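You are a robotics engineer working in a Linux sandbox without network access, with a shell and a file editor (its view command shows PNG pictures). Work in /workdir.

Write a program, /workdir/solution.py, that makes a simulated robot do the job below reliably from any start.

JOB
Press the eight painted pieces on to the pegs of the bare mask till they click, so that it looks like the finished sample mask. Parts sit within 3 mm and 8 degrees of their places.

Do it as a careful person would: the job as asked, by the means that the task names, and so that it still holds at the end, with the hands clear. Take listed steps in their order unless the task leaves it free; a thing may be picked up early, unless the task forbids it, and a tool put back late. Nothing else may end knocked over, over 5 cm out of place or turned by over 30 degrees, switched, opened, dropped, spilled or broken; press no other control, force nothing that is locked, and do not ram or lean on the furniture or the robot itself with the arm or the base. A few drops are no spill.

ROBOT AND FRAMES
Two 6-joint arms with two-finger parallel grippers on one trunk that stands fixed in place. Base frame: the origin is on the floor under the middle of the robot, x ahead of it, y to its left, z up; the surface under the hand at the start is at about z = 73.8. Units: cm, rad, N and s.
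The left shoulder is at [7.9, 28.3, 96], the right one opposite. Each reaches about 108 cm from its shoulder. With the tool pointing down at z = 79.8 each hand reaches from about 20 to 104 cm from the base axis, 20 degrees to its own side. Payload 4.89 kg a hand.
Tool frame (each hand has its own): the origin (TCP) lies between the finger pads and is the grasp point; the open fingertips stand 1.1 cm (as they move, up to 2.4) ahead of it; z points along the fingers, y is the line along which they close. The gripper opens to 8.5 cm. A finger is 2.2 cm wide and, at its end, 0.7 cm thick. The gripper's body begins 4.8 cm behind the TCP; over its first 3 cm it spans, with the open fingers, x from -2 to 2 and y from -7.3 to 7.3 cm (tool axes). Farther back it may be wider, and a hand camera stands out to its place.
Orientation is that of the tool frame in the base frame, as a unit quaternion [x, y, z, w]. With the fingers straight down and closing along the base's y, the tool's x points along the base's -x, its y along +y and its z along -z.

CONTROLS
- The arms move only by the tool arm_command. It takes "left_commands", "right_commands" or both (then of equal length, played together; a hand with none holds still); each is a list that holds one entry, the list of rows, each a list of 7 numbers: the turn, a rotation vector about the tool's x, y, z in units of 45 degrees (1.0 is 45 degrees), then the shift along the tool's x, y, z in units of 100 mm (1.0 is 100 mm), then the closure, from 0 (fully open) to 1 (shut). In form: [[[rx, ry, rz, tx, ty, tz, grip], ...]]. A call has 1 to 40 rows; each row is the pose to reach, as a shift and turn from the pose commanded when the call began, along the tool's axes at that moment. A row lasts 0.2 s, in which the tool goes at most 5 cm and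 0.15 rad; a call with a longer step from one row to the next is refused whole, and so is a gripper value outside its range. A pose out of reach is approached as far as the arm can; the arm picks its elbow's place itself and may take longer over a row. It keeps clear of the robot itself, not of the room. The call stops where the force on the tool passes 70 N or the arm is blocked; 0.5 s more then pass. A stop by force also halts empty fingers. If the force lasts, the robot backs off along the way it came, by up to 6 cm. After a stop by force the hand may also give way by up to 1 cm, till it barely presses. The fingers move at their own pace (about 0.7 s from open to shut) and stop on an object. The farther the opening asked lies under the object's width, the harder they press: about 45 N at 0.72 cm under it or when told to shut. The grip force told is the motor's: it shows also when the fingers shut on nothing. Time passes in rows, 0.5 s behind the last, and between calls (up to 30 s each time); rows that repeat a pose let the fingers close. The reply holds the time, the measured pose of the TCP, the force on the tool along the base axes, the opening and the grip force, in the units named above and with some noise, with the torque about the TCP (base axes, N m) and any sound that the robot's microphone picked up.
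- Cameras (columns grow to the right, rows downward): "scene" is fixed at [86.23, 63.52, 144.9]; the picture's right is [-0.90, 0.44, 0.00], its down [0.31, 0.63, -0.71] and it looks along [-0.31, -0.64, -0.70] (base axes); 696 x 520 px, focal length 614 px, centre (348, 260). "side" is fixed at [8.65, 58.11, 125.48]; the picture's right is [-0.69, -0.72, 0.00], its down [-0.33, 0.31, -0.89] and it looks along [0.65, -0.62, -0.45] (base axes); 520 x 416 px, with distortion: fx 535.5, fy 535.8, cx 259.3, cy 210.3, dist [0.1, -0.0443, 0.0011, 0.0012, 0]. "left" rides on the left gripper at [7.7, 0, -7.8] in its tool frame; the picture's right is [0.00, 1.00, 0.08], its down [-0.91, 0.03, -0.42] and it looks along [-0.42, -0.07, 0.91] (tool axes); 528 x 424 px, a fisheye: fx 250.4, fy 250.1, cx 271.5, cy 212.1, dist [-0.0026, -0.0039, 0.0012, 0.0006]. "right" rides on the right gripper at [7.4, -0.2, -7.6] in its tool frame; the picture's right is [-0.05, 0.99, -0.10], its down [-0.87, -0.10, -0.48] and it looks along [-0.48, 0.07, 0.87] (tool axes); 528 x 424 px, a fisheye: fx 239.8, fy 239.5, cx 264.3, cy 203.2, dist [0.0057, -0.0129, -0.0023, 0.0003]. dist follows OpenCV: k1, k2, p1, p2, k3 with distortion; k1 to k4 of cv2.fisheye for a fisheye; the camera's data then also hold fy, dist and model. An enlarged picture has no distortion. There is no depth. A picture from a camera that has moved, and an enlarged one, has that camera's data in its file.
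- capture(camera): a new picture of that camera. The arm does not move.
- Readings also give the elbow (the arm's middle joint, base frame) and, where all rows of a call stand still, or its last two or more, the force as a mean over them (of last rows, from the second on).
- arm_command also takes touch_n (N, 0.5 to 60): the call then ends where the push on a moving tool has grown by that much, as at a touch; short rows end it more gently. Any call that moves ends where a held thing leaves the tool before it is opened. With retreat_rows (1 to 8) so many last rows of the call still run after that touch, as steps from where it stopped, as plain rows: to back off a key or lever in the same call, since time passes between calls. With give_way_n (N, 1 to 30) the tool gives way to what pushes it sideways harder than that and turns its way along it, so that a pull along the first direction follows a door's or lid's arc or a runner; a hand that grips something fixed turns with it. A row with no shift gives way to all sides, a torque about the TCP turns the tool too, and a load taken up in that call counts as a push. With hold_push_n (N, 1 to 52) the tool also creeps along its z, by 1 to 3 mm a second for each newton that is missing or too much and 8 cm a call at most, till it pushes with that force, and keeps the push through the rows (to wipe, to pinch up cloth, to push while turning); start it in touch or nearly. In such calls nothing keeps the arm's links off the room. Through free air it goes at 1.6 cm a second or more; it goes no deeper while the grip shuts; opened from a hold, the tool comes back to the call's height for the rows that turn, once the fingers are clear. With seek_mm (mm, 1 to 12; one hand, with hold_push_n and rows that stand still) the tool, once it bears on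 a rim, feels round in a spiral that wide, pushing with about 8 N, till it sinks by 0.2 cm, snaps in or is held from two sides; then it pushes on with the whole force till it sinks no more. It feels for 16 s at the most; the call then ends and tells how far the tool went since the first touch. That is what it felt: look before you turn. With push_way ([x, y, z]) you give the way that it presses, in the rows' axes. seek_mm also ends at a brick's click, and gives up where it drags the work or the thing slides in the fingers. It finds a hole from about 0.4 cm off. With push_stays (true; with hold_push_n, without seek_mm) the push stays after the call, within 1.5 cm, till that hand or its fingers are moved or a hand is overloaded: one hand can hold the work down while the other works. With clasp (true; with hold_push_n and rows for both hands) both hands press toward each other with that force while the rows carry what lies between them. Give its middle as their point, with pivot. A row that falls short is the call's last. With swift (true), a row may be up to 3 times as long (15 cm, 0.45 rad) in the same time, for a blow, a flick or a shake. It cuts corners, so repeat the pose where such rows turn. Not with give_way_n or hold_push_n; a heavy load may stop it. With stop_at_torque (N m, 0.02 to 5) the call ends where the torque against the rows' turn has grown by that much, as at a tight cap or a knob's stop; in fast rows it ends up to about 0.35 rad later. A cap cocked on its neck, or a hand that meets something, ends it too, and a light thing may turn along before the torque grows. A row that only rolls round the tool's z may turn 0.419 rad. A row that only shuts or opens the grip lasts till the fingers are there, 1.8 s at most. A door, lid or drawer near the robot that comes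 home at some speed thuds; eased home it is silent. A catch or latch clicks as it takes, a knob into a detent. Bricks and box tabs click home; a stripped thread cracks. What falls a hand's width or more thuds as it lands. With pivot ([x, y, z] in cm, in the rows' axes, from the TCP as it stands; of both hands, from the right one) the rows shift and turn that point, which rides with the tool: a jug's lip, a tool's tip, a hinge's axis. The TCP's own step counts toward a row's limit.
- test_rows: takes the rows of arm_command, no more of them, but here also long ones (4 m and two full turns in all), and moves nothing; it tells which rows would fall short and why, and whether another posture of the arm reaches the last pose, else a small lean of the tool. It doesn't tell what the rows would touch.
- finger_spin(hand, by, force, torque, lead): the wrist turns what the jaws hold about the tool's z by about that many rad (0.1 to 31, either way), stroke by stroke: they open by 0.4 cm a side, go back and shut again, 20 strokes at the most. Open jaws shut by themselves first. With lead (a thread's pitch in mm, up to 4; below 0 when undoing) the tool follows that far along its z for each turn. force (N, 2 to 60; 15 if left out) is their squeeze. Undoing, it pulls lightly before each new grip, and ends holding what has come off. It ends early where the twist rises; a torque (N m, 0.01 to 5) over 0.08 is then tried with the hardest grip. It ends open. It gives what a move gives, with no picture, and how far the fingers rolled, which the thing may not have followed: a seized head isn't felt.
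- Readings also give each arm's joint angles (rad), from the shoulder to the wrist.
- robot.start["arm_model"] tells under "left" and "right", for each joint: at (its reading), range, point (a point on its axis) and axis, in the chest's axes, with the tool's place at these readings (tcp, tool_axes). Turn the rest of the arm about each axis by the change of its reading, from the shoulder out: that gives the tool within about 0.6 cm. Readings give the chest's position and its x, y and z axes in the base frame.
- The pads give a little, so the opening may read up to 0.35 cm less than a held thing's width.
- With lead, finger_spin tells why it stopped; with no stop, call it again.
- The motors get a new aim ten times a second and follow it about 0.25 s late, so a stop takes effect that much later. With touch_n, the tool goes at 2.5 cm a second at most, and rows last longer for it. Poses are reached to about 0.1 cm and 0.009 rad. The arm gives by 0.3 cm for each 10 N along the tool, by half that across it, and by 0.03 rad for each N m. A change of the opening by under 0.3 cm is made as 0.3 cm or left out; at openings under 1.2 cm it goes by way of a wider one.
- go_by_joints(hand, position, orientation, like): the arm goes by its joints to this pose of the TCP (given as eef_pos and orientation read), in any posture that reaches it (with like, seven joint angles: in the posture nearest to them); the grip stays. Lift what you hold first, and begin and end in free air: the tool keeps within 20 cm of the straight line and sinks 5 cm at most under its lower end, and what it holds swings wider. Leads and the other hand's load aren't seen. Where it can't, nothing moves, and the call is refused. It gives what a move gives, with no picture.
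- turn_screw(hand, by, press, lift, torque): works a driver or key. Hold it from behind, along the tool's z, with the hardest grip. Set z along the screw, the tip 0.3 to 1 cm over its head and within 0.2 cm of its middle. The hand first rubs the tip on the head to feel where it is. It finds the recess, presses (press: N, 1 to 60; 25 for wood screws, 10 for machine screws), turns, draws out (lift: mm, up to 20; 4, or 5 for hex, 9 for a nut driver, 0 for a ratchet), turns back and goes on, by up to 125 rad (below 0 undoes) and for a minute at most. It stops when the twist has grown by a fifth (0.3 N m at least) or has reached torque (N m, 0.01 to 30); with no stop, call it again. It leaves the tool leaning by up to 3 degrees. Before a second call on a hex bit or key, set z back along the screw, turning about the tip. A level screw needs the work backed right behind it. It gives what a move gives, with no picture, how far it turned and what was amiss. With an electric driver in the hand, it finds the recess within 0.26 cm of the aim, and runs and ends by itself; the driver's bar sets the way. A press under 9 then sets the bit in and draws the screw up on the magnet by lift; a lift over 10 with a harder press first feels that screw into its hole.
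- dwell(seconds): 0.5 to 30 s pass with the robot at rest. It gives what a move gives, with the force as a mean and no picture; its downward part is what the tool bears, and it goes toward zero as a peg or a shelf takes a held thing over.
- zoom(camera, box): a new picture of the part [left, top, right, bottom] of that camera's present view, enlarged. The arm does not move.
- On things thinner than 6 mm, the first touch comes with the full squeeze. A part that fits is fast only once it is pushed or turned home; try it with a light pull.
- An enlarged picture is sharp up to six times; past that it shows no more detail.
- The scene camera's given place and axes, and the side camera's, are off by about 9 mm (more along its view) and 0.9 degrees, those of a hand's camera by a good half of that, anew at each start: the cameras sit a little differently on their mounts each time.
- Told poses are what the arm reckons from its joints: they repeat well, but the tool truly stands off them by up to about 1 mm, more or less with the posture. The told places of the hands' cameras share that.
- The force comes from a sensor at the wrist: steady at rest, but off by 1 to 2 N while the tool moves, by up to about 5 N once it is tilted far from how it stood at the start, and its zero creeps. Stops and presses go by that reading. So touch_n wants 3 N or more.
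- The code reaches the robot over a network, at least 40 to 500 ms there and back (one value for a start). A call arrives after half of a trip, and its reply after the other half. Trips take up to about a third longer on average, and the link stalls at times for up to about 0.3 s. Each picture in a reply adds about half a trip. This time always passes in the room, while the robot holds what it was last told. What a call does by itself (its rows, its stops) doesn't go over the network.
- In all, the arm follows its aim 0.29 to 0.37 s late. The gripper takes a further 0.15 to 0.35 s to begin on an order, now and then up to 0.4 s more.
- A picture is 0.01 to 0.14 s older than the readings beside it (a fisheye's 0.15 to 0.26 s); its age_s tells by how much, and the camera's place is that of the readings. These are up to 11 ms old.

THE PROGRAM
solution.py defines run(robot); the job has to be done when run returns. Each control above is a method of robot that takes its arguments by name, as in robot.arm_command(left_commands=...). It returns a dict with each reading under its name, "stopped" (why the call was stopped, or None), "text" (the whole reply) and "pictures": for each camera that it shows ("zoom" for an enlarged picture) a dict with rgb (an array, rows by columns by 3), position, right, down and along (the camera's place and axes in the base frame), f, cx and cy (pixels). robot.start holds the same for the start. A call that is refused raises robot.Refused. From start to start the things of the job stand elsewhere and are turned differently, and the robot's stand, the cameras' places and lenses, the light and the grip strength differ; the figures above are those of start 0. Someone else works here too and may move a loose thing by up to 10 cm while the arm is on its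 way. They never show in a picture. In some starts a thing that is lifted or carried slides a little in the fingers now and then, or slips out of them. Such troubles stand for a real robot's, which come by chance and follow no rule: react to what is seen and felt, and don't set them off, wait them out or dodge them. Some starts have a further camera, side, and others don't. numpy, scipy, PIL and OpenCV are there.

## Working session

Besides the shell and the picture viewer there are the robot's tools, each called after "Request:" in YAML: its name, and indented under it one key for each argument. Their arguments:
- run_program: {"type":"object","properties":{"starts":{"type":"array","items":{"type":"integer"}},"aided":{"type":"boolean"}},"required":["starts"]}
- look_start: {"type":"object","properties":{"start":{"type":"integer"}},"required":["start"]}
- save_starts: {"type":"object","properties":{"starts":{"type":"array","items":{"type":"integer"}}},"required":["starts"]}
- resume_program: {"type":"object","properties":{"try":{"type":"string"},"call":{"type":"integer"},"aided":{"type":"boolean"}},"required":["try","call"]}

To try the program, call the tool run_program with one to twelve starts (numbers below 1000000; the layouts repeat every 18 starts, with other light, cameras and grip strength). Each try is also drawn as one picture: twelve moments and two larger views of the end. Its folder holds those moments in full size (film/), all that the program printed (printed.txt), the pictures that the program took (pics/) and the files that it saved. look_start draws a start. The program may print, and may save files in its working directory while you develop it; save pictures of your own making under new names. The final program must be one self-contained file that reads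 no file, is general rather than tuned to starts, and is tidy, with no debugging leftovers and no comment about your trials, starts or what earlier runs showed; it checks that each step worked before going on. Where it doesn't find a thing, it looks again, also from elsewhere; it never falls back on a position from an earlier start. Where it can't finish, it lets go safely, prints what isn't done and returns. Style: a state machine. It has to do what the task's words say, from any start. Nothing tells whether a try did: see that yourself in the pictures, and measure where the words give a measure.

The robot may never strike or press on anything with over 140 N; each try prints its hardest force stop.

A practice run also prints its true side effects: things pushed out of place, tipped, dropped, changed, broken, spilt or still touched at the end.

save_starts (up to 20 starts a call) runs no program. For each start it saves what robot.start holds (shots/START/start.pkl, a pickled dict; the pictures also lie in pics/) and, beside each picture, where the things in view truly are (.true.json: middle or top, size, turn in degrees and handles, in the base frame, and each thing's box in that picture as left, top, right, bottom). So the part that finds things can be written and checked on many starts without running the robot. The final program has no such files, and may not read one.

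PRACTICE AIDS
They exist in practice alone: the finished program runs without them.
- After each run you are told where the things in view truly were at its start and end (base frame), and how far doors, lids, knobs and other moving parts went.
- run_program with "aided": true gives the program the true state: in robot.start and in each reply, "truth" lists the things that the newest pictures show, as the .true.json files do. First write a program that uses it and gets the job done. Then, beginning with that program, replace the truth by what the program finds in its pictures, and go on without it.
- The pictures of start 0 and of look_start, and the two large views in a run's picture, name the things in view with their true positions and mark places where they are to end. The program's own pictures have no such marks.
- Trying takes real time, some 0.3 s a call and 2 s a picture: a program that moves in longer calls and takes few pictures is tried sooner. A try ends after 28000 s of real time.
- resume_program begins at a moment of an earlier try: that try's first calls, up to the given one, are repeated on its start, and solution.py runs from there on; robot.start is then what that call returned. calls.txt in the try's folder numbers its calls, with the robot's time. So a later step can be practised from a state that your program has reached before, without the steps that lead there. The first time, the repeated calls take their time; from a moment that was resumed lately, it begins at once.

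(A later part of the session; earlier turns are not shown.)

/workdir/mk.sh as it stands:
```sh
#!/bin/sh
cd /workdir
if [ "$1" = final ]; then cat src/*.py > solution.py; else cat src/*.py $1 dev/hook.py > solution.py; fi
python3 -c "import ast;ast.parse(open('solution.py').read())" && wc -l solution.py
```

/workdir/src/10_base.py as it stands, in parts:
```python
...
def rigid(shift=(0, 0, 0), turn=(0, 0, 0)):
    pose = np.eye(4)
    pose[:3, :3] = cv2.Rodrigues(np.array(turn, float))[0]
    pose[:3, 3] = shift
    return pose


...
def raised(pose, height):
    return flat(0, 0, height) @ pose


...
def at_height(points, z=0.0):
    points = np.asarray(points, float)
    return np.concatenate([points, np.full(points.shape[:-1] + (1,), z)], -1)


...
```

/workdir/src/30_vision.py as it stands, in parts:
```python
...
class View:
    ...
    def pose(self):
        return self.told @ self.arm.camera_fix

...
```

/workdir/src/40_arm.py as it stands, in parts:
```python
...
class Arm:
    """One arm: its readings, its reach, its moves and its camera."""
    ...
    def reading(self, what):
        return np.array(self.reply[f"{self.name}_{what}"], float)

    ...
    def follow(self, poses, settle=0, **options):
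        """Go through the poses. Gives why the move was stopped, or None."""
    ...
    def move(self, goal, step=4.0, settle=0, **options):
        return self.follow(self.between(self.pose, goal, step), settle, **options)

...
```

Request:
run_program:
  starts: [0]

```text
start 0: the program ran to its end; ended at 615 s after 284 calls; force stops 0; side effects: none; picture: runs/007_start0/film.png
truly, at the start (base frame, cm): bare mask middle [72.0, -5.9, 75.2], turned -89.0 degrees; mask nose middle [77.4, 10.9, 74.7], turned -161.0 degrees; mask eye middle [73.5, 24.2, 74.4], turned 135.0 degrees; mask eye middle [65.9, -37.7, 74.4], turned -101.0 degrees; mask brow middle [86.0, 20.7, 74.4], turned 125.0 degrees; mask mouth middle [70.3, -27.4, 74.4], turned 128.0 degrees; mask ear middle [62.1, 32.4, 74.4], turned 125.0 degrees; mask ear middle [74.4, -22.9, 74.4], turned 118.0 degrees; mask crest middle [52.9, -23.0, 74.4], turned 125.0 degrees; ink cube middle [48.7, 56.5, 74.7], turned -129.0 degrees; washi tape middle [67.4, 57.9, 74.7], turned -45.0 degrees; green tag middle [61.8, -50.7, 75.7], turned 9.0 degrees; red tag middle [75.5, -48.7, 75.7], turned 9.0 degrees; drying board middle [69.3, -54.0, 74.7], turned -81.0 degrees; sample mask middle [99.5, -8.1, 88.1], turned -91.0 degrees
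truly, at the end (base frame, cm): bare mask middle [72.1, -5.9, 75.2], turned -89.0 degrees; mask nose middle [71.0, -5.9, 76.5], turned -89.0 degrees; mask eye middle [74.2, -9.8, 76.1], turned 106.0 degrees; mask eye middle [74.1, -2.0, 76.1], turned -55.0 degrees; mask brow middle [77.9, -5.8, 76.1], turned -89.0 degrees; mask mouth middle [64.6, -6.0, 76.1], turned -89.0 degrees; mask ear middle [72.5, 3.0, 76.1], turned -89.0 degrees; mask ear middle [72.8, -14.8, 76.1], turned 91.0 degrees; mask crest middle [82.0, -5.7, 76.1], turned -89.0 degrees; ink cube middle [48.7, 56.5, 74.7], turned -129.0 degrees; green tag middle [61.8, -50.7, 75.7], turned 9.0 degrees; orange tag middle [63.1, -59.3, 75.7], turned 9.0 degrees; thumb nut middle [54.5, -69.0, 74.4], turned -111.0 degrees; washi tape middle [67.4, 57.9, 74.7], turned -45.0 degrees
Not done: nose (no click heard)
```

```bash
cd /workdir; grep -v "^   #" runs/007_start0/dbg.txt | cut -c1-230 | awk '/^==/{printf "%s", "\n" $2 " " $3 " " $5; next}{printf " |%s", $0}' | sed 's/  */ /g' | cut -c1-900 | head -70; grep -n "HEARD" runs/007_start0/dbg.txt | cut -c1-170
```

```text
SURVEY cpu 
FIND_MASK cpu | findmask q 0.837 [71.78 -5.79 75.94] [ -0.3 -0.3 -88.9]
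CALIBRATE cpu | findmask q 0.811 [71.78 -5.75 75.79] [ -0.2 -0.2 -88.9] | findmask q 0.78 [71.84 -6.05 75.67] [ -0. -0.4 -89. ] | findmask q 0.756 [71.89 -5.84 75.63] [ -0.3 -0.4 -89. ] | findmask q 0.751 [71.8 -5.73 75.6 ] [ -0.2 -0.1 -89. ] | findmask q 0.816 [71.79 -5.55 75.67] [ -0.2 0. -89. ] | findmask q 0.78 [72.11 -5.59 75.69] [ -0.2 0.2 -89. ] | findmask q 0.753 [71.84 -5.65 75.69] [ 0.1 0.5 -89.4] | findmask q 0.721 [71.79 -5.87 75.52] [ -0.3 0.3 -89.3] | findmask q 0.71 [71.92 -5.81 75.54] [ -0.2 0.4 -89.4] | findmask q 0.68 [71.94 -5.65 75.5 ] [ 0.1 0.4 -89.4] | findmask q 0.707 [71.98 -5.52 75.58] [ 0.3 0.4 -89.4] | findmask q 0.689 [72.2 -5.72 75.6 ] [ 0.3 0.3 -89.3] | CAL [72.04 -5.86 75.5 ] [ 0. 0. -89.] scale 1.015 table 73.667 misfit 0.081 ['[-0.27 0.07 -0.19] [-0.2 0.1 0.2]', '[-0.21 0.08 -0.21] [-0.4 0.3 -0.2]']
FIND_PIECES cpu | find ear q 0.914 [62.12 32.39 74.81] [-0. 0. 34.6] | find eye q 0.825 [73.54 24.18 74.82] [0. 0. 0.] | find brow q 0.82 [86.02 20.69 74.74] [ 0. -0. 124.6] | find nose q 0.826 [77.37 10.86 75.37] [ 0. 0. -71.5] | find crest q 0.914 [ 53.41 -22.7 74.85] [ -0. -0. 125.3] | find ear q 0.931 [ 74.5 -22.9 74.79] [-0. 0. 28.1] | find mouth q 0.899 [ 70.32 -27.46 74.72] [ 0. -0. 128.1] | find eye q 0.825 [ 65.92 -37.7 74.82] [-0. 0. 0.]
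CHOOSE cpu | plan eye [73.5 24.2] cost 0.074 left w 3.244 lean 0.0 spare 22.994 roll -0.065 direct 
APPROACH eye 11 | refine eye q 0.982 d [0.01 0.03 0.05] [ 0. -0. 0.]
GRASP eye 11
CARRY eye 11
ALIGN eye 12 | track q 0.633 366 d [ 0.01 -0.03 -0.01] [0.1 0. 0. ] | track q 0.762 141 d [-0.01 0. 0.01] [-0. 0. -0.1] | refine eye q 0.964 d [-0.01 0.04 0.07] [ 0.8 -0.1 0. ]
SET_ON eye 12
INSPECT eye 12 | track q 0.878 223 d [-0. 0.04 -0.01] [-0. 0. 0.1] | refine eye q 0.904 d [ 0.01 0.08 -0.02] [ 0.5 0.9 -0. ]
PRESS eye 12
INSPECT eye 12 | track q 0.853 232 d [-0.01 -0.01 0.01] [-0. 0. 0.] | refine eye q 0.861 d [ 0.01 0.04 -0.13] [ 0.3 1. -0. ]
CHOOSE eye 12 | plan eye [ 65.9 -37.7] cost 0.079 right w 3.244 lean 0.0 spare 32.949 roll 0.108 direct 
APPROACH eye 12 | refine eye q 0.964 d [0.05 0.02 0.04] [-0. -0. -0.]
GRASP eye 12
CARRY eye 12
ALIGN eye 12 | track q 0.712 353 d [ 0.04 0.03 -0.02] [-0. 0. -0.] | track q 0.766 134 d [ 0. -0.01 0. ] [0. 0. 0.] | refine eye q 0.946 d [ 0.02 -0. -0. ] [-0.1 -1.2 0. ]
SET_ON eye 12
INSPECT eye 12 | track q 0.876 204 d [ 0.01 -0.01 0. ] [-0.1 0. 0.1] | refine eye q 0.958 d [-0.04 0.06 -0.05] [0.9 1. 0. ]
PRESS eye 12
INSPECT eye 13 | track q 0.85 216 d [-0.02 -0.01 0.02] [-0.1 0. -0.1] | refine eye q 0.94 d [-0.02 0.05 -0.17] [0.7 1.2 0. ]
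CHOOSE eye 13 | plan brow [86. 20.7] cost 0.203 left w 1.661 lean 0.0 spare 10.183 roll 0.865 direct 
APPROACH brow 13 | refine brow q 0.845 d [-0.03 0.05 0.12] [-0. 0. -0.]
GRASP brow 13
CARRY brow 13
ALIGN brow 13 | track q 0.491 255 d [0.04 0. 0.03] [-0.1 0. -0.2] | track q 0.452 52 d [-0. -0.03 0.07] [-0. -0. -0.] | refine brow q 0.867 d [ 0. -0.04 0.08] [-0.2 -0.1 -0.7]
SET_ON brow 13
INSPECT brow 13 | track q 0.748 104 d [0. 0.02 0.06] [-0. 0. -0.1] | refine brow q 0.83 d [-0.11 -0.04 -0.1 ] [-0.3 0.4 0.5]
PRESS brow 13
INSPECT brow 13 | track q 0.814 96 d [-0.02 0.01 -0.03] [ 0. -0. 0.2] | refine brow q 0.815 d [-0. 0.01 -0.08] [-0.1 0.1 -0. ]
CHOOSE brow 14 | plan crest [ 53.4 -22.7] cost 0.253 right w 4.468 lean 0.0 spare 41.775 roll 2.65 direct 
APPROACH crest 14 | refine crest q 0.918 d [0. 0.04 0.07] [-0. -0. -0.]
GRASP crest 14
CARRY crest 14
ALIGN crest 14 | track q 0.737 320 d [ 0.07 0.02 -0. ] [-0. 0. 0.3] | track q 0.386 27 d [-0.03 -0.02 0.02] [ 0. -0. -0.2] | refine crest q 0.877 d [ 0.04 -0.01 0.01] [-0.3 0.1 0.1]
SET_ON crest 14
INSPECT crest 14 | track q 0.6 42 d [-0.05 0.01 0.03] [-0. 0. -0.2] | refine crest q 0.945 d [-0.03 0.03 0.03] [-0. -0.2 -0.1]
PRESS crest 14
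INSPECT crest 14 | track q 0.629 44 d [-0.01 -0. 0.02] [-0. -0. -0.1] | refine crest q 0.923 d [-0.02 0.02 -0.09] [-0.3 0.1 -0. ]
CHOOSE crest 14 | plan mouth [ 70.3 -27.5] cost 0.251 right w 2.632 lean 0.12 spare 25.488 roll 0.882 direct 
APPROACH mouth 15 | refine mouth q 0.968 d [ 0.01 -0.04 0.09] [0. 0. 0.]
GRASP mouth 15
CARRY mouth 15
ALIGN mouth 15 | track q 0.705 294 d [ 0.02 0.09 -0.02] [-0. -0. 0.1] | track q 0.743 156 d [ 0. -0.01 0.02] [-0. -0. -0.] | refine mouth q 0.931 d [-0.03 -0.07 0.08] [-0. 0.3 0. ]
SET_ON mouth 15
INSPECT mouth 15 | track q 0.902 248 d [0.04 0. 0.02] [ 0. -0. 0.1] | refine mouth q 0.944 d [-0.07 0.08 -0.07] [ 0.2 0.2 -0. ]
PRESS mouth 15
INSPECT mouth 15 | track q 0.895 137 d [-0.05 -0.02 0.04] [-0. -0. 0.1] | refine mouth q 0.964 d [-0.01 0.1 -0.21] [ 0.1 0.4 -0. ]
CHOOSE mouth 15 | plan nose [77.4 10.9] cost 0.183 left w 2.686 lean 0.001 spare 14.841 roll 1.009 direct 
APPROACH nose 15 | refine nose q 0.965 d [-0.02 -0.01 0.14] [-0. -0. 0.2]
GRASP nose 16
CARRY nose 16
ALIGN nose 16 | track q 0.643 333 d [ 0.04 -0.03 0.01] [ 0.1 0.1 -0.1] | track q 0.775 220 d [-0. 0.02 0. ] [ 0. 0. -0.] | refine nose q 0.944 d [-0.04 0. 0.06] [0. 0. 0.1]
SET_ON nose 16
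INSPECT nose 16 | track q 0.895 255 d [-0.02 -0. -0.01] [0. 0. 0.] | refine nose q 0.924 d [0.04 0.02 0.03] [-0. 0. -0.3]
PRESS nose 16
INSPECT nose 16 | track q 0.946 262 d [ 0.01 -0.02 0.02] [-0. 0. -0.] | refine nose q 0.911 d [ 0.03 -0.02 -0.02] [ 0.1 -0.2 -0.4]
PRESS nose 16
INSPECT nose 16 | track q 0.902 165 d [ 0. -0.01 0.01] [-0. 0. 0.1] | refine nose q 0.917 d [-0.02 0.01 0.01] [-0.2 -0.1 -0. ]
PRESS nose 16
INSPECT nose 17 | track q 0.927 255 d [0.02 0.01 0.03] [-0. 0. -0.] | refine nose q 0.957 d [ 0.03 -0.02 -0. ] [-0.1 0.3 0.2]
CHOOSE nose 17 | plan ear [62.1 32.4] cost 0.558 left w 2.234 lean 0.24 spare 40.448 roll 2.557 direct 
APPROACH ear 17 | refine ear q 0.966 d [-0.11 0.01 0.07] [-0. 0. -0.1]
GRASP ear 17
CARRY ear 17
ALIGN ear 17 | track q 0.535 271 d [ 0.01 0.01 -0.04] [ 0.1 -0. -0.1] | track q 0.671 112 d [-0.02 0. 0.08] [-0. 0. 0.1] | refine ear q 0.957 d [0.08 0.04 0.07] [-0. 0.2 -0.1]
SET_ON ear 17
INSPECT ear 17 | track q 0.838 145 d [-0.05 0.02 0.05] [-0. -0. 0.3] | refine ear q 0.957 d [ 0.03 -0.04 -0.07] [-0.1 -0.5 -0.3]
128:   #87 arm_c left t=177.8 [74.29, -9.86, 79.1] F [1.0, -0.4, 2.9] gap 0.0 34.3 {'touch_n': 52.5} HEARD snap TOUCH
170:   #111 arm_c right t=235.7 [74.22, -1.84, 79.13] F [-1.5, 0.1, 5.3] gap 0.0 35.2 {'touch_n': 51.5} HEARD snap TOUCH
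212:   #135 arm_c left t=290.8 [77.4, -5.84, 79.15] F [0.8, -0.2, 3.2] gap 0.0 34.6 {'touch_n': 29.5} HEARD snap TOUCH
255:   #160 arm_c right t=352.0 [81.27, -5.8, 79.33] F [-1.0, 1.2, 4.9] gap 0.0 35.1 {'touch_n': 38.6} HEARD snap TOUCH
296:   #183 arm_c right t=397.8 [65.06, -6.07, 79.36] F [0.6, -0.1, 2.5] gap 0.0 34.5 {'touch_n': 30.2} HEARD snap TOUCH
404:   #247 arm_c left t=554.5 [72.47, 2.68, 79.27] F [1.0, -0.8, 2.6] gap 0.0 35.1 {'touch_n': 18.9} HEARD snap TOUCH
445:   #270 arm_c right t=601.1 [72.76, -14.28, 79.38] F [1.3, 0.7, 1.2] gap 0.0 34.9 {'touch_n': 20} HEARD snap TOUCH
```

View /workdir/runs/007_start0/film.png

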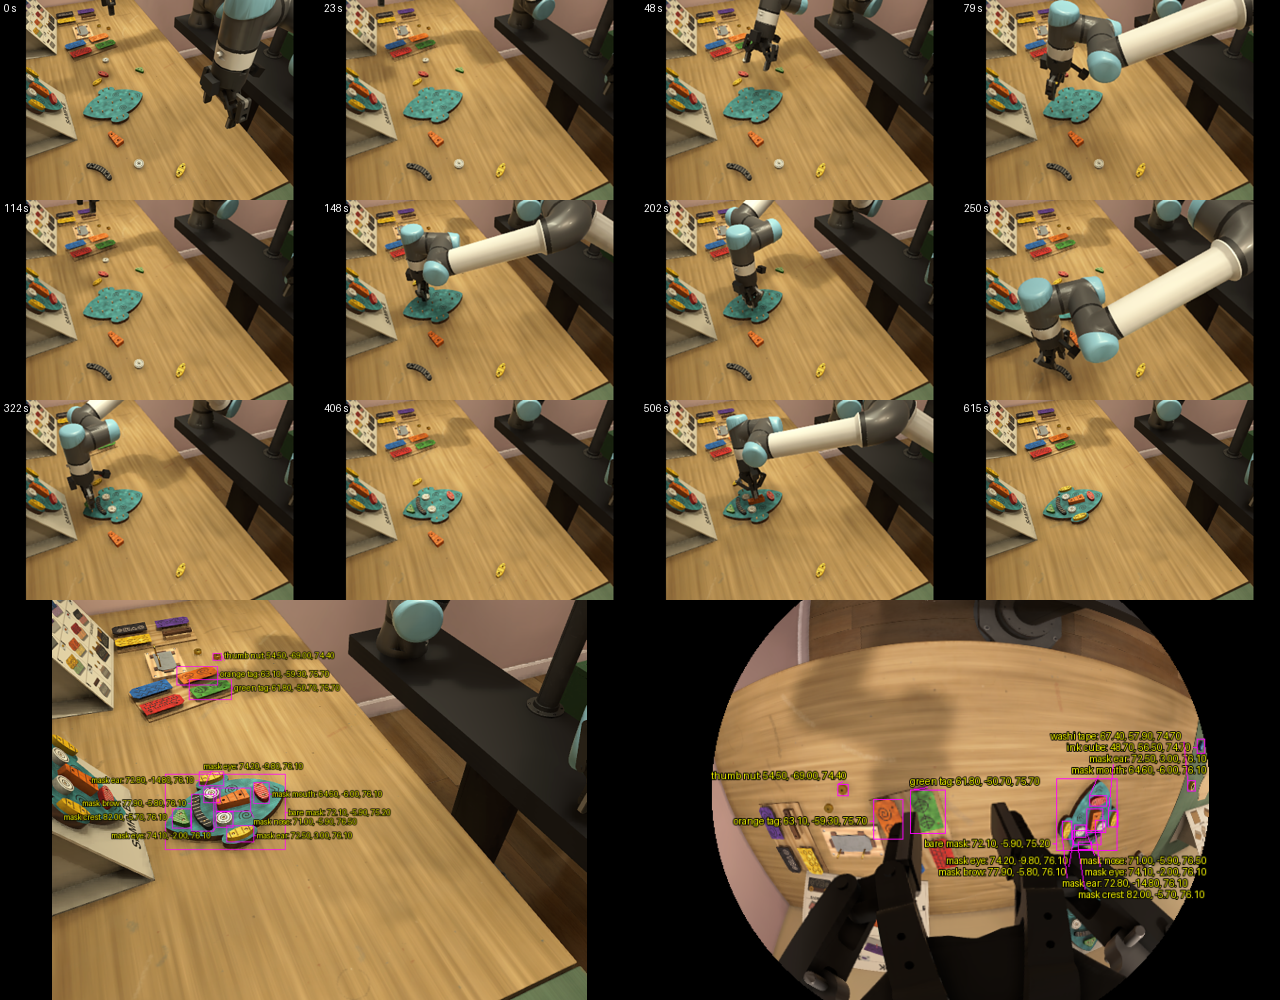

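```bash
cd /workdir && sed -n '100,132p;322,345p' runs/007_start0/dbg.txt | cut -c1-170
```

```text
   #69 arm_c left t=134.7 [73.58, 24.28, 76.28] F [0.1, -0.1, 0.5] gap 3.2 44.7   
   #70 arm_c left t=136.2 [73.58, 24.26, 81.24] F [-0.2, -0.4, -0.7] gap 3.2 45.3   
== CARRY eye cpu 11
   #71 arm_c left t=139.8 [74.23, -9.75, 81.41] F [0.1, 0.0, -0.1] gap 3.2 44.3   
== ALIGN eye cpu 12
   #72 capture left  pic36
  track q 0.633 366 d [ 0.01 -0.03 -0.01] [0.1 0.  0. ]
   #73 zoom left [204, 143, 370, 301] pic37
  track q 0.762 141 d [-0.01  0.    0.01] [-0.   0.  -0.1]
  refine eye q 0.964 d [-0.01  0.04  0.07] [ 0.8 -0.1  0. ]
== SET_ON eye cpu 12
   #74 arm_c left t=142.1 [74.22, -9.74, 79.45] F [0.2, 0.0, 0.4] gap 3.2 45.5   
   #75 arm_c left t=143.2 [74.1, -9.77, 79.43] F [0.0, 0.0, -0.3] gap 3.2 44.7   
   #76 arm_c left t=144.3 [74.1, -9.77, 79.43] F [0.1, -0.1, -0.4] gap 3.2 45.4   
   #77 arm_c left t=147.8 [74.24, -9.76, 78.12] F [0.0, -0.4, 0.6] gap 3.2 44.9 {'touch_n': 5}  TOUCH
   #78 arm_c left t=148.7 [74.25, -9.76, 78.13] F [-0.1, -0.3, 0.5] gap 3.2 45.5   
   #79 arm_c left t=150.4 [74.25, -9.76, 78.13] F [0.1, -0.2, 0.1] gap 3.98 0.0   
   #80 arm_c left t=152.5 [74.21, -9.74, 83.14] F [0.6, -0.4, -0.5] gap 3.98 0.1   
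== INSPECT eye cpu 12
   #81 zoom left [197, 127, 383, 293] pic38
  track q 0.878 223 d [-0.    0.04 -0.01] [-0.   0.   0.1]
  refine eye q 0.904 d [ 0.01  0.08 -0.02] [ 0.5  0.9 -0. ]
== PRESS eye cpu 12
   #82 arm_c left t=154.9 [74.19, -9.81, 81.69] F [0.1, -0.4, 0.3] gap 0.0 36.5   
   #83 arm_c left t=156.4 [74.18, -9.8, 79.7] F [0.3, -0.3, 0.1] gap 0.0 36.7   
   #84 arm_c left t=160.7 [74.2, -9.82, 79.2] F [0.4, -0.2, 1.0] gap 0.0 36.2 {'touch_n': 19.9}  TOUCH
   #85 arm_c left t=165.0 [74.2, -9.83, 79.2] F [0.2, 0.0, 2.6] gap 0.0 34.9 {'touch_n': 31.0}  TOUCH
   #86 arm_c left t=170.6 [74.23, -9.86, 79.2] F [-0.2, -0.2, 3.5] gap 0.0 35.0 {'touch_n': 41.4}  TOUCH
   #87 arm_c left t=177.8 [74.29, -9.86, 79.1] F [1.0, -0.4, 2.9] gap 0.0 34.3 {'touch_n': 52.5} HEARD snap TOUCH
   #88 arm_c left t=178.9 [74.11, -9.78, 81.0] F [0.4, -0.2, -0.2] gap 0.0 36.3   
   #89 arm_c left t=180.6 [74.13, -9.77, 82.94] F [-0.1, 0.0, -0.5] gap 4.02 0.0   
== INSPECT eye cpu 12
   #90 zoom left [194, 129, 383, 294] pic39
== SET_ON nose cpu 16
   #196 arm_c left t=425.0 [70.93, -5.91, 79.47] F [0.5, -0.1, 0.6] gap 2.65 44.9   
   #197 arm_c left t=426.1 [70.92, -5.97, 79.36] F [0.4, -0.7, 0.1] gap 2.65 44.7   
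   #198 arm_c left t=429.4 [70.94, -5.94, 78.15] F [0.6, -0.5, 0.8] gap 2.65 44.9 {'touch_n': 5}  TOUCH
   #199 arm_c left t=430.3 [70.95, -5.95, 78.15] F [0.5, -0.5, 0.8] gap 2.65 45.2   
   #200 arm_c left t=431.6 [70.94, -5.93, 78.16] F [0.6, -0.6, 0.6] gap 3.35 0.0   
   #201 arm_c left t=433.7 [70.98, -5.92, 83.2] F [0.3, -0.2, 0.1] gap 3.35 0.1   
== INSPECT nose cpu 16
   #202 zoom left [194, 127, 385, 297] pic63
  track q 0.895 255 d [-0.02 -0.   -0.01] [0. 0. 0.]
  refine nose q 0.924 d [0.04 0.02 0.03] [-0.   0.  -0.3]
== PRESS nose cpu 16
   #203 arm_c left t=438.6 [70.9, -6.54, 82.44] F [1.7, -1.4, 1.2] gap 0.0 36.1   
   #204 arm_c left t=439.9 [70.9, -6.46, 80.63] F [1.3, -1.5, 0.5] gap 0.0 36.3   
   #205 arm_c left t=444.2 [70.97, -6.48, 80.04] F [0.6, -2.2, 3.3] gap 0.0 34.7 {'touch_n': 19.5}  TOUCH
   #206 arm_c left t=448.2 [70.97, -6.56, 80.03] F [0.2, -2.1, 6.3] gap 0.0 34.8 {'touch_n': 28.7}  TOUCH
   #207 arm_c left t=453.1 [71.03, -6.66, 80.04] F [-0.7, -0.3, 7.0] gap 0.0 34.6 {'touch_n': 37.7}  TOUCH
   #208 arm_c left t=459.1 [71.14, -6.81, 80.03] F [-0.2, -0.3, 6.5] gap 0.0 36.4 {'touch_n': 49.0}  TOUCH
   #209 arm_c left t=460.2 [71.11, -6.8, 81.82] F [0.8, -1.8, 0.6] gap 0.0 36.0   
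   #210 arm_c left t=461.9 [71.1, -6.78, 83.77] F [0.7, -1.7, 0.4] gap 4.02 0.1   
== INSPECT nose cpu 16
   #211 zoom left [197, 151, 372, 324] pic64
  track q 0.946 262 d [ 0.01 -0.02  0.02] [-0.  0. -0.]
  refine nose q 0.911 d [ 0.03 -0.02 -0.02] [ 0.1 -0.2 -0.4]
```

```bash
cd /workdir && cat > dev/exp2.py <<'E'

def run(robot):
    a=Arm(robot,'left'); a.opening=0
    a.move(raised(a.pose,-1.5),.3)
    a.move(raised(a.pose,-4),.2,touch_n=3); out=[]
    for F in (8,12,16,20,24,28,32,36,40,44,48,52,52,52):
        a.follow([a.pose]*8,hold_push_n=F)
        out.append(f"{F}:{a.pose[2,3]:.2f}/{a.reading('contact_force').tolist()}{a.heard}"); a.heard=[]
    print(' '.join(out)); print(a.reply['text'][-400:])
    a.move(raised(a.pose,4),.5); print(a.heard)
E
./mk.sh dev/exp2.py
```

```text
1516 solution.py
```

Request:
resume_program:
  try: "007_start0"
  call: 202

```text
start 0: the program ran to its end; ended at 474 s after 18 calls; force stops 0; side effects: the hand isn't clear of mask nose; picture: runs/008_start0/film.png
truly, at the start (base frame, cm): bare mask middle [72.0, -5.9, 75.2], turned -89.0 degrees; mask nose middle [77.4, 10.9, 74.7], turned -161.0 degrees; mask eye middle [73.5, 24.2, 74.4], turned 135.0 degrees; mask eye middle [65.9, -37.7, 74.4], turned -101.0 degrees; mask brow middle [86.0, 20.7, 74.4], turned 125.0 degrees; mask mouth middle [70.3, -27.4, 74.4], turned 128.0 degrees; mask ear middle [62.1, 32.4, 74.4], turned 125.0 degrees; mask ear middle [74.4, -22.9, 74.4], turned 118.0 degrees; mask crest middle [52.9, -23.0, 74.4], turned 125.0 degrees; ink cube middle [48.7, 56.5, 74.7], turned -129.0 degrees; washi tape middle [67.4, 57.9, 74.7], turned -45.0 degrees; green tag middle [61.8, -50.7, 75.7], turned 9.0 degrees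; red tag middle [75.5, -48.7, 75.7], turned 9.0 degrees; drying board middle [69.3, -54.0, 74.7], turned -81.0 degrees; sample mask middle [99.5, -8.1, 88.1], turned -91.0 degrees
truly, at the end (base frame, cm): bare mask middle [72.1, -5.9, 75.2], turned -89.0 degrees; mask nose middle [70.9, -5.9, 76.4], turned -89.0 degrees; mask eye middle [74.2, -9.8, 76.1], turned 106.0 degrees; mask eye middle [74.1, -2.0, 76.1], turned -55.0 degrees; mask brow middle [77.9, -5.8, 76.1], turned -89.0 degrees; mask mouth middle [64.6, -6.1, 76.1], turned -89.0 degrees; mask ear middle [62.1, 32.4, 74.4], turned 125.0 degrees; mask ear middle [74.4, -22.9, 74.4], turned 118.0 degrees; mask crest middle [82.1, -5.7, 76.1], turned -89.0 degrees; sample mask middle [99.5, -8.1, 88.1], turned -91.0 degrees; green tag middle [61.8, -50.7, 75.7], turned 9.0 degrees; orange tag middle [63.1, -59.3, 75.7], turned 9.0 degrees; red tag middle [75.5, -48.7, 75.7], turned 9.0 degrees; thumb nut middle [54.5, -69.0, 74.4], turned -111.0 degrees
8:79.80/[-1.3, 0.8, 8.6][] 12:79.80/[-2.4, 1.4, 12.9][] 16:79.80/[-0.7, 0.8, 16.0][] 20:79.79/[-1.3, 1.1, 17.9][] 24:79.79/[-2.5, 1.8, 23.5][] 28:79.78/[-3.7, 2.7, 27.4][] 32:79.78/[-4.6, 3.1, 31.3][] 36:79.75/[-6.0, 4.2, 35.3][] 40:79.69/[-7.4, 5.1, 40.7]['snap'] 44:79.69/[-8.5, 5.7, 44.7][] 48:79.69/[-9.4, 6.3, 48.5][] 52:79.69/[-10.3, 6.8, 52.2][] 52:79.69/[-10.2, 6.7, 52.2][] 52:79.69/[-10.3, 6.8, 52.3][]
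an force: [-0.05, 0.21, 0.32]
right_ft_torque: [-0.02, -0.04, -0.03]
right_finger_gap: 4.02
right_gripper_force: 0.0
right_joint angles: [-0.49, -0.377, 0.0, 1.991, 1.614, 1.569, -0.494]
right_elbow: [-7.39, -34.0, 135.5]
left joints allow a turn about the tool's z of: [3.491, -2.443]
chest position: [-0.14, 0.03, 95.98]
chest axes: [[1.0, 0.0, 0.0015], [0.0, 1.0, -0.0003], [-0.0015, 0.0003, 1.0]]
[]
```

Request:
resume_program:
  try: "007_start0"
  call: 81

```text
start 0: the program ran to its end; ended at 193 s after 18 calls; force stops 0; side effects: the hand isn't clear of mask face; picture: runs/009_start0/film.png
truly, at the start (base frame, cm): bare mask middle [72.0, -5.9, 75.2], turned -89.0 degrees; mask nose middle [77.4, 10.9, 74.7], turned -161.0 degrees; mask eye middle [73.5, 24.2, 74.4], turned 135.0 degrees; mask eye middle [65.9, -37.7, 74.4], turned -101.0 degrees; mask brow middle [86.0, 20.7, 74.4], turned 125.0 degrees; mask mouth middle [70.3, -27.4, 74.4], turned 128.0 degrees; mask ear middle [62.1, 32.4, 74.4], turned 125.0 degrees; mask ear middle [74.4, -22.9, 74.4], turned 118.0 degrees; mask crest middle [52.9, -23.0, 74.4], turned 125.0 degrees; ink cube middle [48.7, 56.5, 74.7], turned -129.0 degrees; washi tape middle [67.4, 57.9, 74.7], turned -45.0 degrees; green tag middle [61.8, -50.7, 75.7], turned 9.0 degrees; red tag middle [75.5, -48.7, 75.7], turned 9.0 degrees; drying board middle [69.3, -54.0, 74.7], turned -81.0 degrees; sample mask middle [99.5, -8.1, 88.1], turned -91.0 degrees
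truly, at the end (base frame, cm): bare mask middle [72.1, -5.9, 75.2], turned -89.0 degrees; mask nose middle [77.4, 10.9, 74.7], turned -161.0 degrees; mask eye middle [74.2, -9.8, 76.1], turned 105.0 degrees; mask eye middle [65.9, -37.7, 74.4], turned -101.0 degrees; mask brow middle [86.0, 20.7, 74.4], turned 125.0 degrees; mask mouth middle [70.3, -27.4, 74.4], turned 128.0 degrees; mask ear middle [62.1, 32.4, 74.4], turned 125.0 degrees; mask ear middle [74.4, -22.9, 74.4], turned 118.0 degrees; mask crest middle [52.9, -23.0, 74.4], turned 125.0 degrees; sample mask middle [99.5, -8.1, 88.1], turned -91.0 degrees; red tag middle [75.5, -48.7, 75.7], turned 9.0 degrees; green tag middle [61.8, -50.7, 75.7], turned 9.0 degrees; orange tag middle [63.1, -59.3, 75.7], turned 9.0 degrees; thumb nut middle [54.5, -69.0, 74.4], turned -111.0 degrees; drying board middle [69.3, -54.0, 74.7], turned -81.0 degrees
8:79.20/[-1.8, 1.2, 7.2][] 12:79.20/[-2.6, 1.7, 11.1][] 16:79.19/[-4.2, 2.6, 16.2][] 20:79.19/[-5.2, 3.2, 20.1][] 24:79.19/[-6.0, 4.0, 23.4][] 28:79.18/[-7.0, 4.6, 27.2][] 32:79.18/[-8.4, 5.5, 32.8][] 36:79.18/[-9.3, 6.2, 36.3][] 40:79.17/[-10.2, 6.9, 39.8][] 44:79.16/[-11.7, 8.2, 45.2][] 48:79.07/[-12.2, 7.6, 47.0]['snap'] 52:79.07/[-13.8, 8.8, 52.6][] 52:79.07/[-13.9, 8.7, 52.4][] 52:79.07/[-13.3, 8.2, 50.7][]
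ean force: [-0.24, -0.19, -0.01]
right_ft_torque: [0.04, -0.08, 0.02]
right_finger_gap: 8.5
right_gripper_force: 0.1
right_joint angles: [-0.487, -0.37, 0.0, 1.981, 1.606, 1.571, -0.478]
right_elbow: [-7.3, -34.19, 135.61]
left joints allow a turn about the tool's z of: [2.967, -2.967]
chest position: [-0.15, 0.02, 96.0]
chest axes: [[1.0, 0.0, 0.0016], [0.0, 1.0, -0.0004], [-0.0016, 0.0004, 1.0]]
[]
```

```bash
cd /workdir && cat > dev/exp2.py <<'E'

def run(robot):
    a=Arm(robot,'left'); a.opening=0
    a.move(raised(a.pose,-1.5),.3)
    a.move(raised(a.pose,-4),.2,touch_n=3); out=[]
    for F in (15,25,30,33,36,39,42,45,48,52):
        side=at_height(a.reading('contact_force')[:2])
        a.follow([rigid(0.025*side)@a.pose]*8,hold_push_n=F,push_way=(-a.pose[2,:3]).tolist())
        out.append(f"{F}:{a.pose[:3,3]}/{a.reading('contact_force').tolist()}{a.heard}"); a.heard=[]
    print(' '.join(out))
    a.move(raised(a.pose,4),.5); print(a.heard,a.pose[:3,3])
E
./mk.sh dev/exp2.py
```

```text
1517 solution.py
```

Request:
resume_program:
  try: "007_start0"
  call: 81

```text
start 0: the program ran to its end; ended at 184 s after 14 calls; force stops 0; side effects: the hand isn't clear of mask face; picture: runs/010_start0/film.png
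truly, at the start (base frame, cm): bare mask middle [72.0, -5.9, 75.2], turned -89.0 degrees; mask nose middle [77.4, 10.9, 74.7], turned -161.0 degrees; mask eye middle [73.5, 24.2, 74.4], turned 135.0 degrees; mask eye middle [65.9, -37.7, 74.4], turned -101.0 degrees; mask brow middle [86.0, 20.7, 74.4], turned 125.0 degrees; mask mouth middle [70.3, -27.4, 74.4], turned 128.0 degrees; mask ear middle [62.1, 32.4, 74.4], turned 125.0 degrees; mask ear middle [74.4, -22.9, 74.4], turned 118.0 degrees; mask crest middle [52.9, -23.0, 74.4], turned 125.0 degrees; ink cube middle [48.7, 56.5, 74.7], turned -129.0 degrees; washi tape middle [67.4, 57.9, 74.7], turned -45.0 degrees; green tag middle [61.8, -50.7, 75.7], turned 9.0 degrees; red tag middle [75.5, -48.7, 75.7], turned 9.0 degrees; drying board middle [69.3, -54.0, 74.7], turned -81.0 degrees; sample mask middle [99.5, -8.1, 88.1], turned -91.0 degrees
truly, at the end (base frame, cm): bare mask middle [71.9, -5.8, 75.2], turned -89.0 degrees; mask nose middle [77.4, 10.9, 74.7], turned -161.0 degrees; mask eye middle [74.0, -9.7, 76.1], turned 105.0 degrees; mask eye middle [65.9, -37.7, 74.4], turned -101.0 degrees; mask brow middle [86.0, 20.7, 74.4], turned 125.0 degrees; mask mouth middle [70.3, -27.4, 74.4], turned 128.0 degrees; mask ear middle [62.1, 32.4, 74.4], turned 125.0 degrees; mask ear middle [74.4, -22.9, 74.4], turned 118.0 degrees; mask crest middle [52.9, -23.0, 74.4], turned 125.0 degrees; sample mask middle [99.5, -8.1, 88.1], turned -91.0 degrees; red tag middle [75.5, -48.7, 75.7], turned 9.0 degrees; green tag middle [61.8, -50.7, 75.7], turned 9.0 degrees; orange tag middle [63.1, -59.3, 75.7], turned 9.0 degrees; thumb nut middle [54.5, -69.0, 74.4], turned -111.0 degrees
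15:[74.24 -9.73 79.21]/[-3.8, 2.5, 14.5][] 25:[74.24 -9.73 79.2 ]/[-4.4, 3.0, 26.6][] 30:[74.22 -9.72 79.19]/[-2.2, 1.7, 29.8][] 33:[74.21 -9.71 79.18]/[-0.2, 0.7, 33.3][] 36:[74.21 -9.71 79.18]/[-1.0, 1.3, 36.8][] 39:[74.16 -9.74 79.07]/[-1.9, -1.4, 38.7]['snap'] 42:[74.16 -9.74 79.07]/[-2.0, 1.4, 42.5][] 45:[74.16 -9.73 79.07]/[-0.9, -1.5, 45.4][] 48:[74.16 -9.74 79.07]/[-1.2, 1.2, 49.0][] 52:[74.16 -9.74 79.07]/[-2.1, 2.2, 52.6][]
[] [73.85 -9.52 80.08]
```

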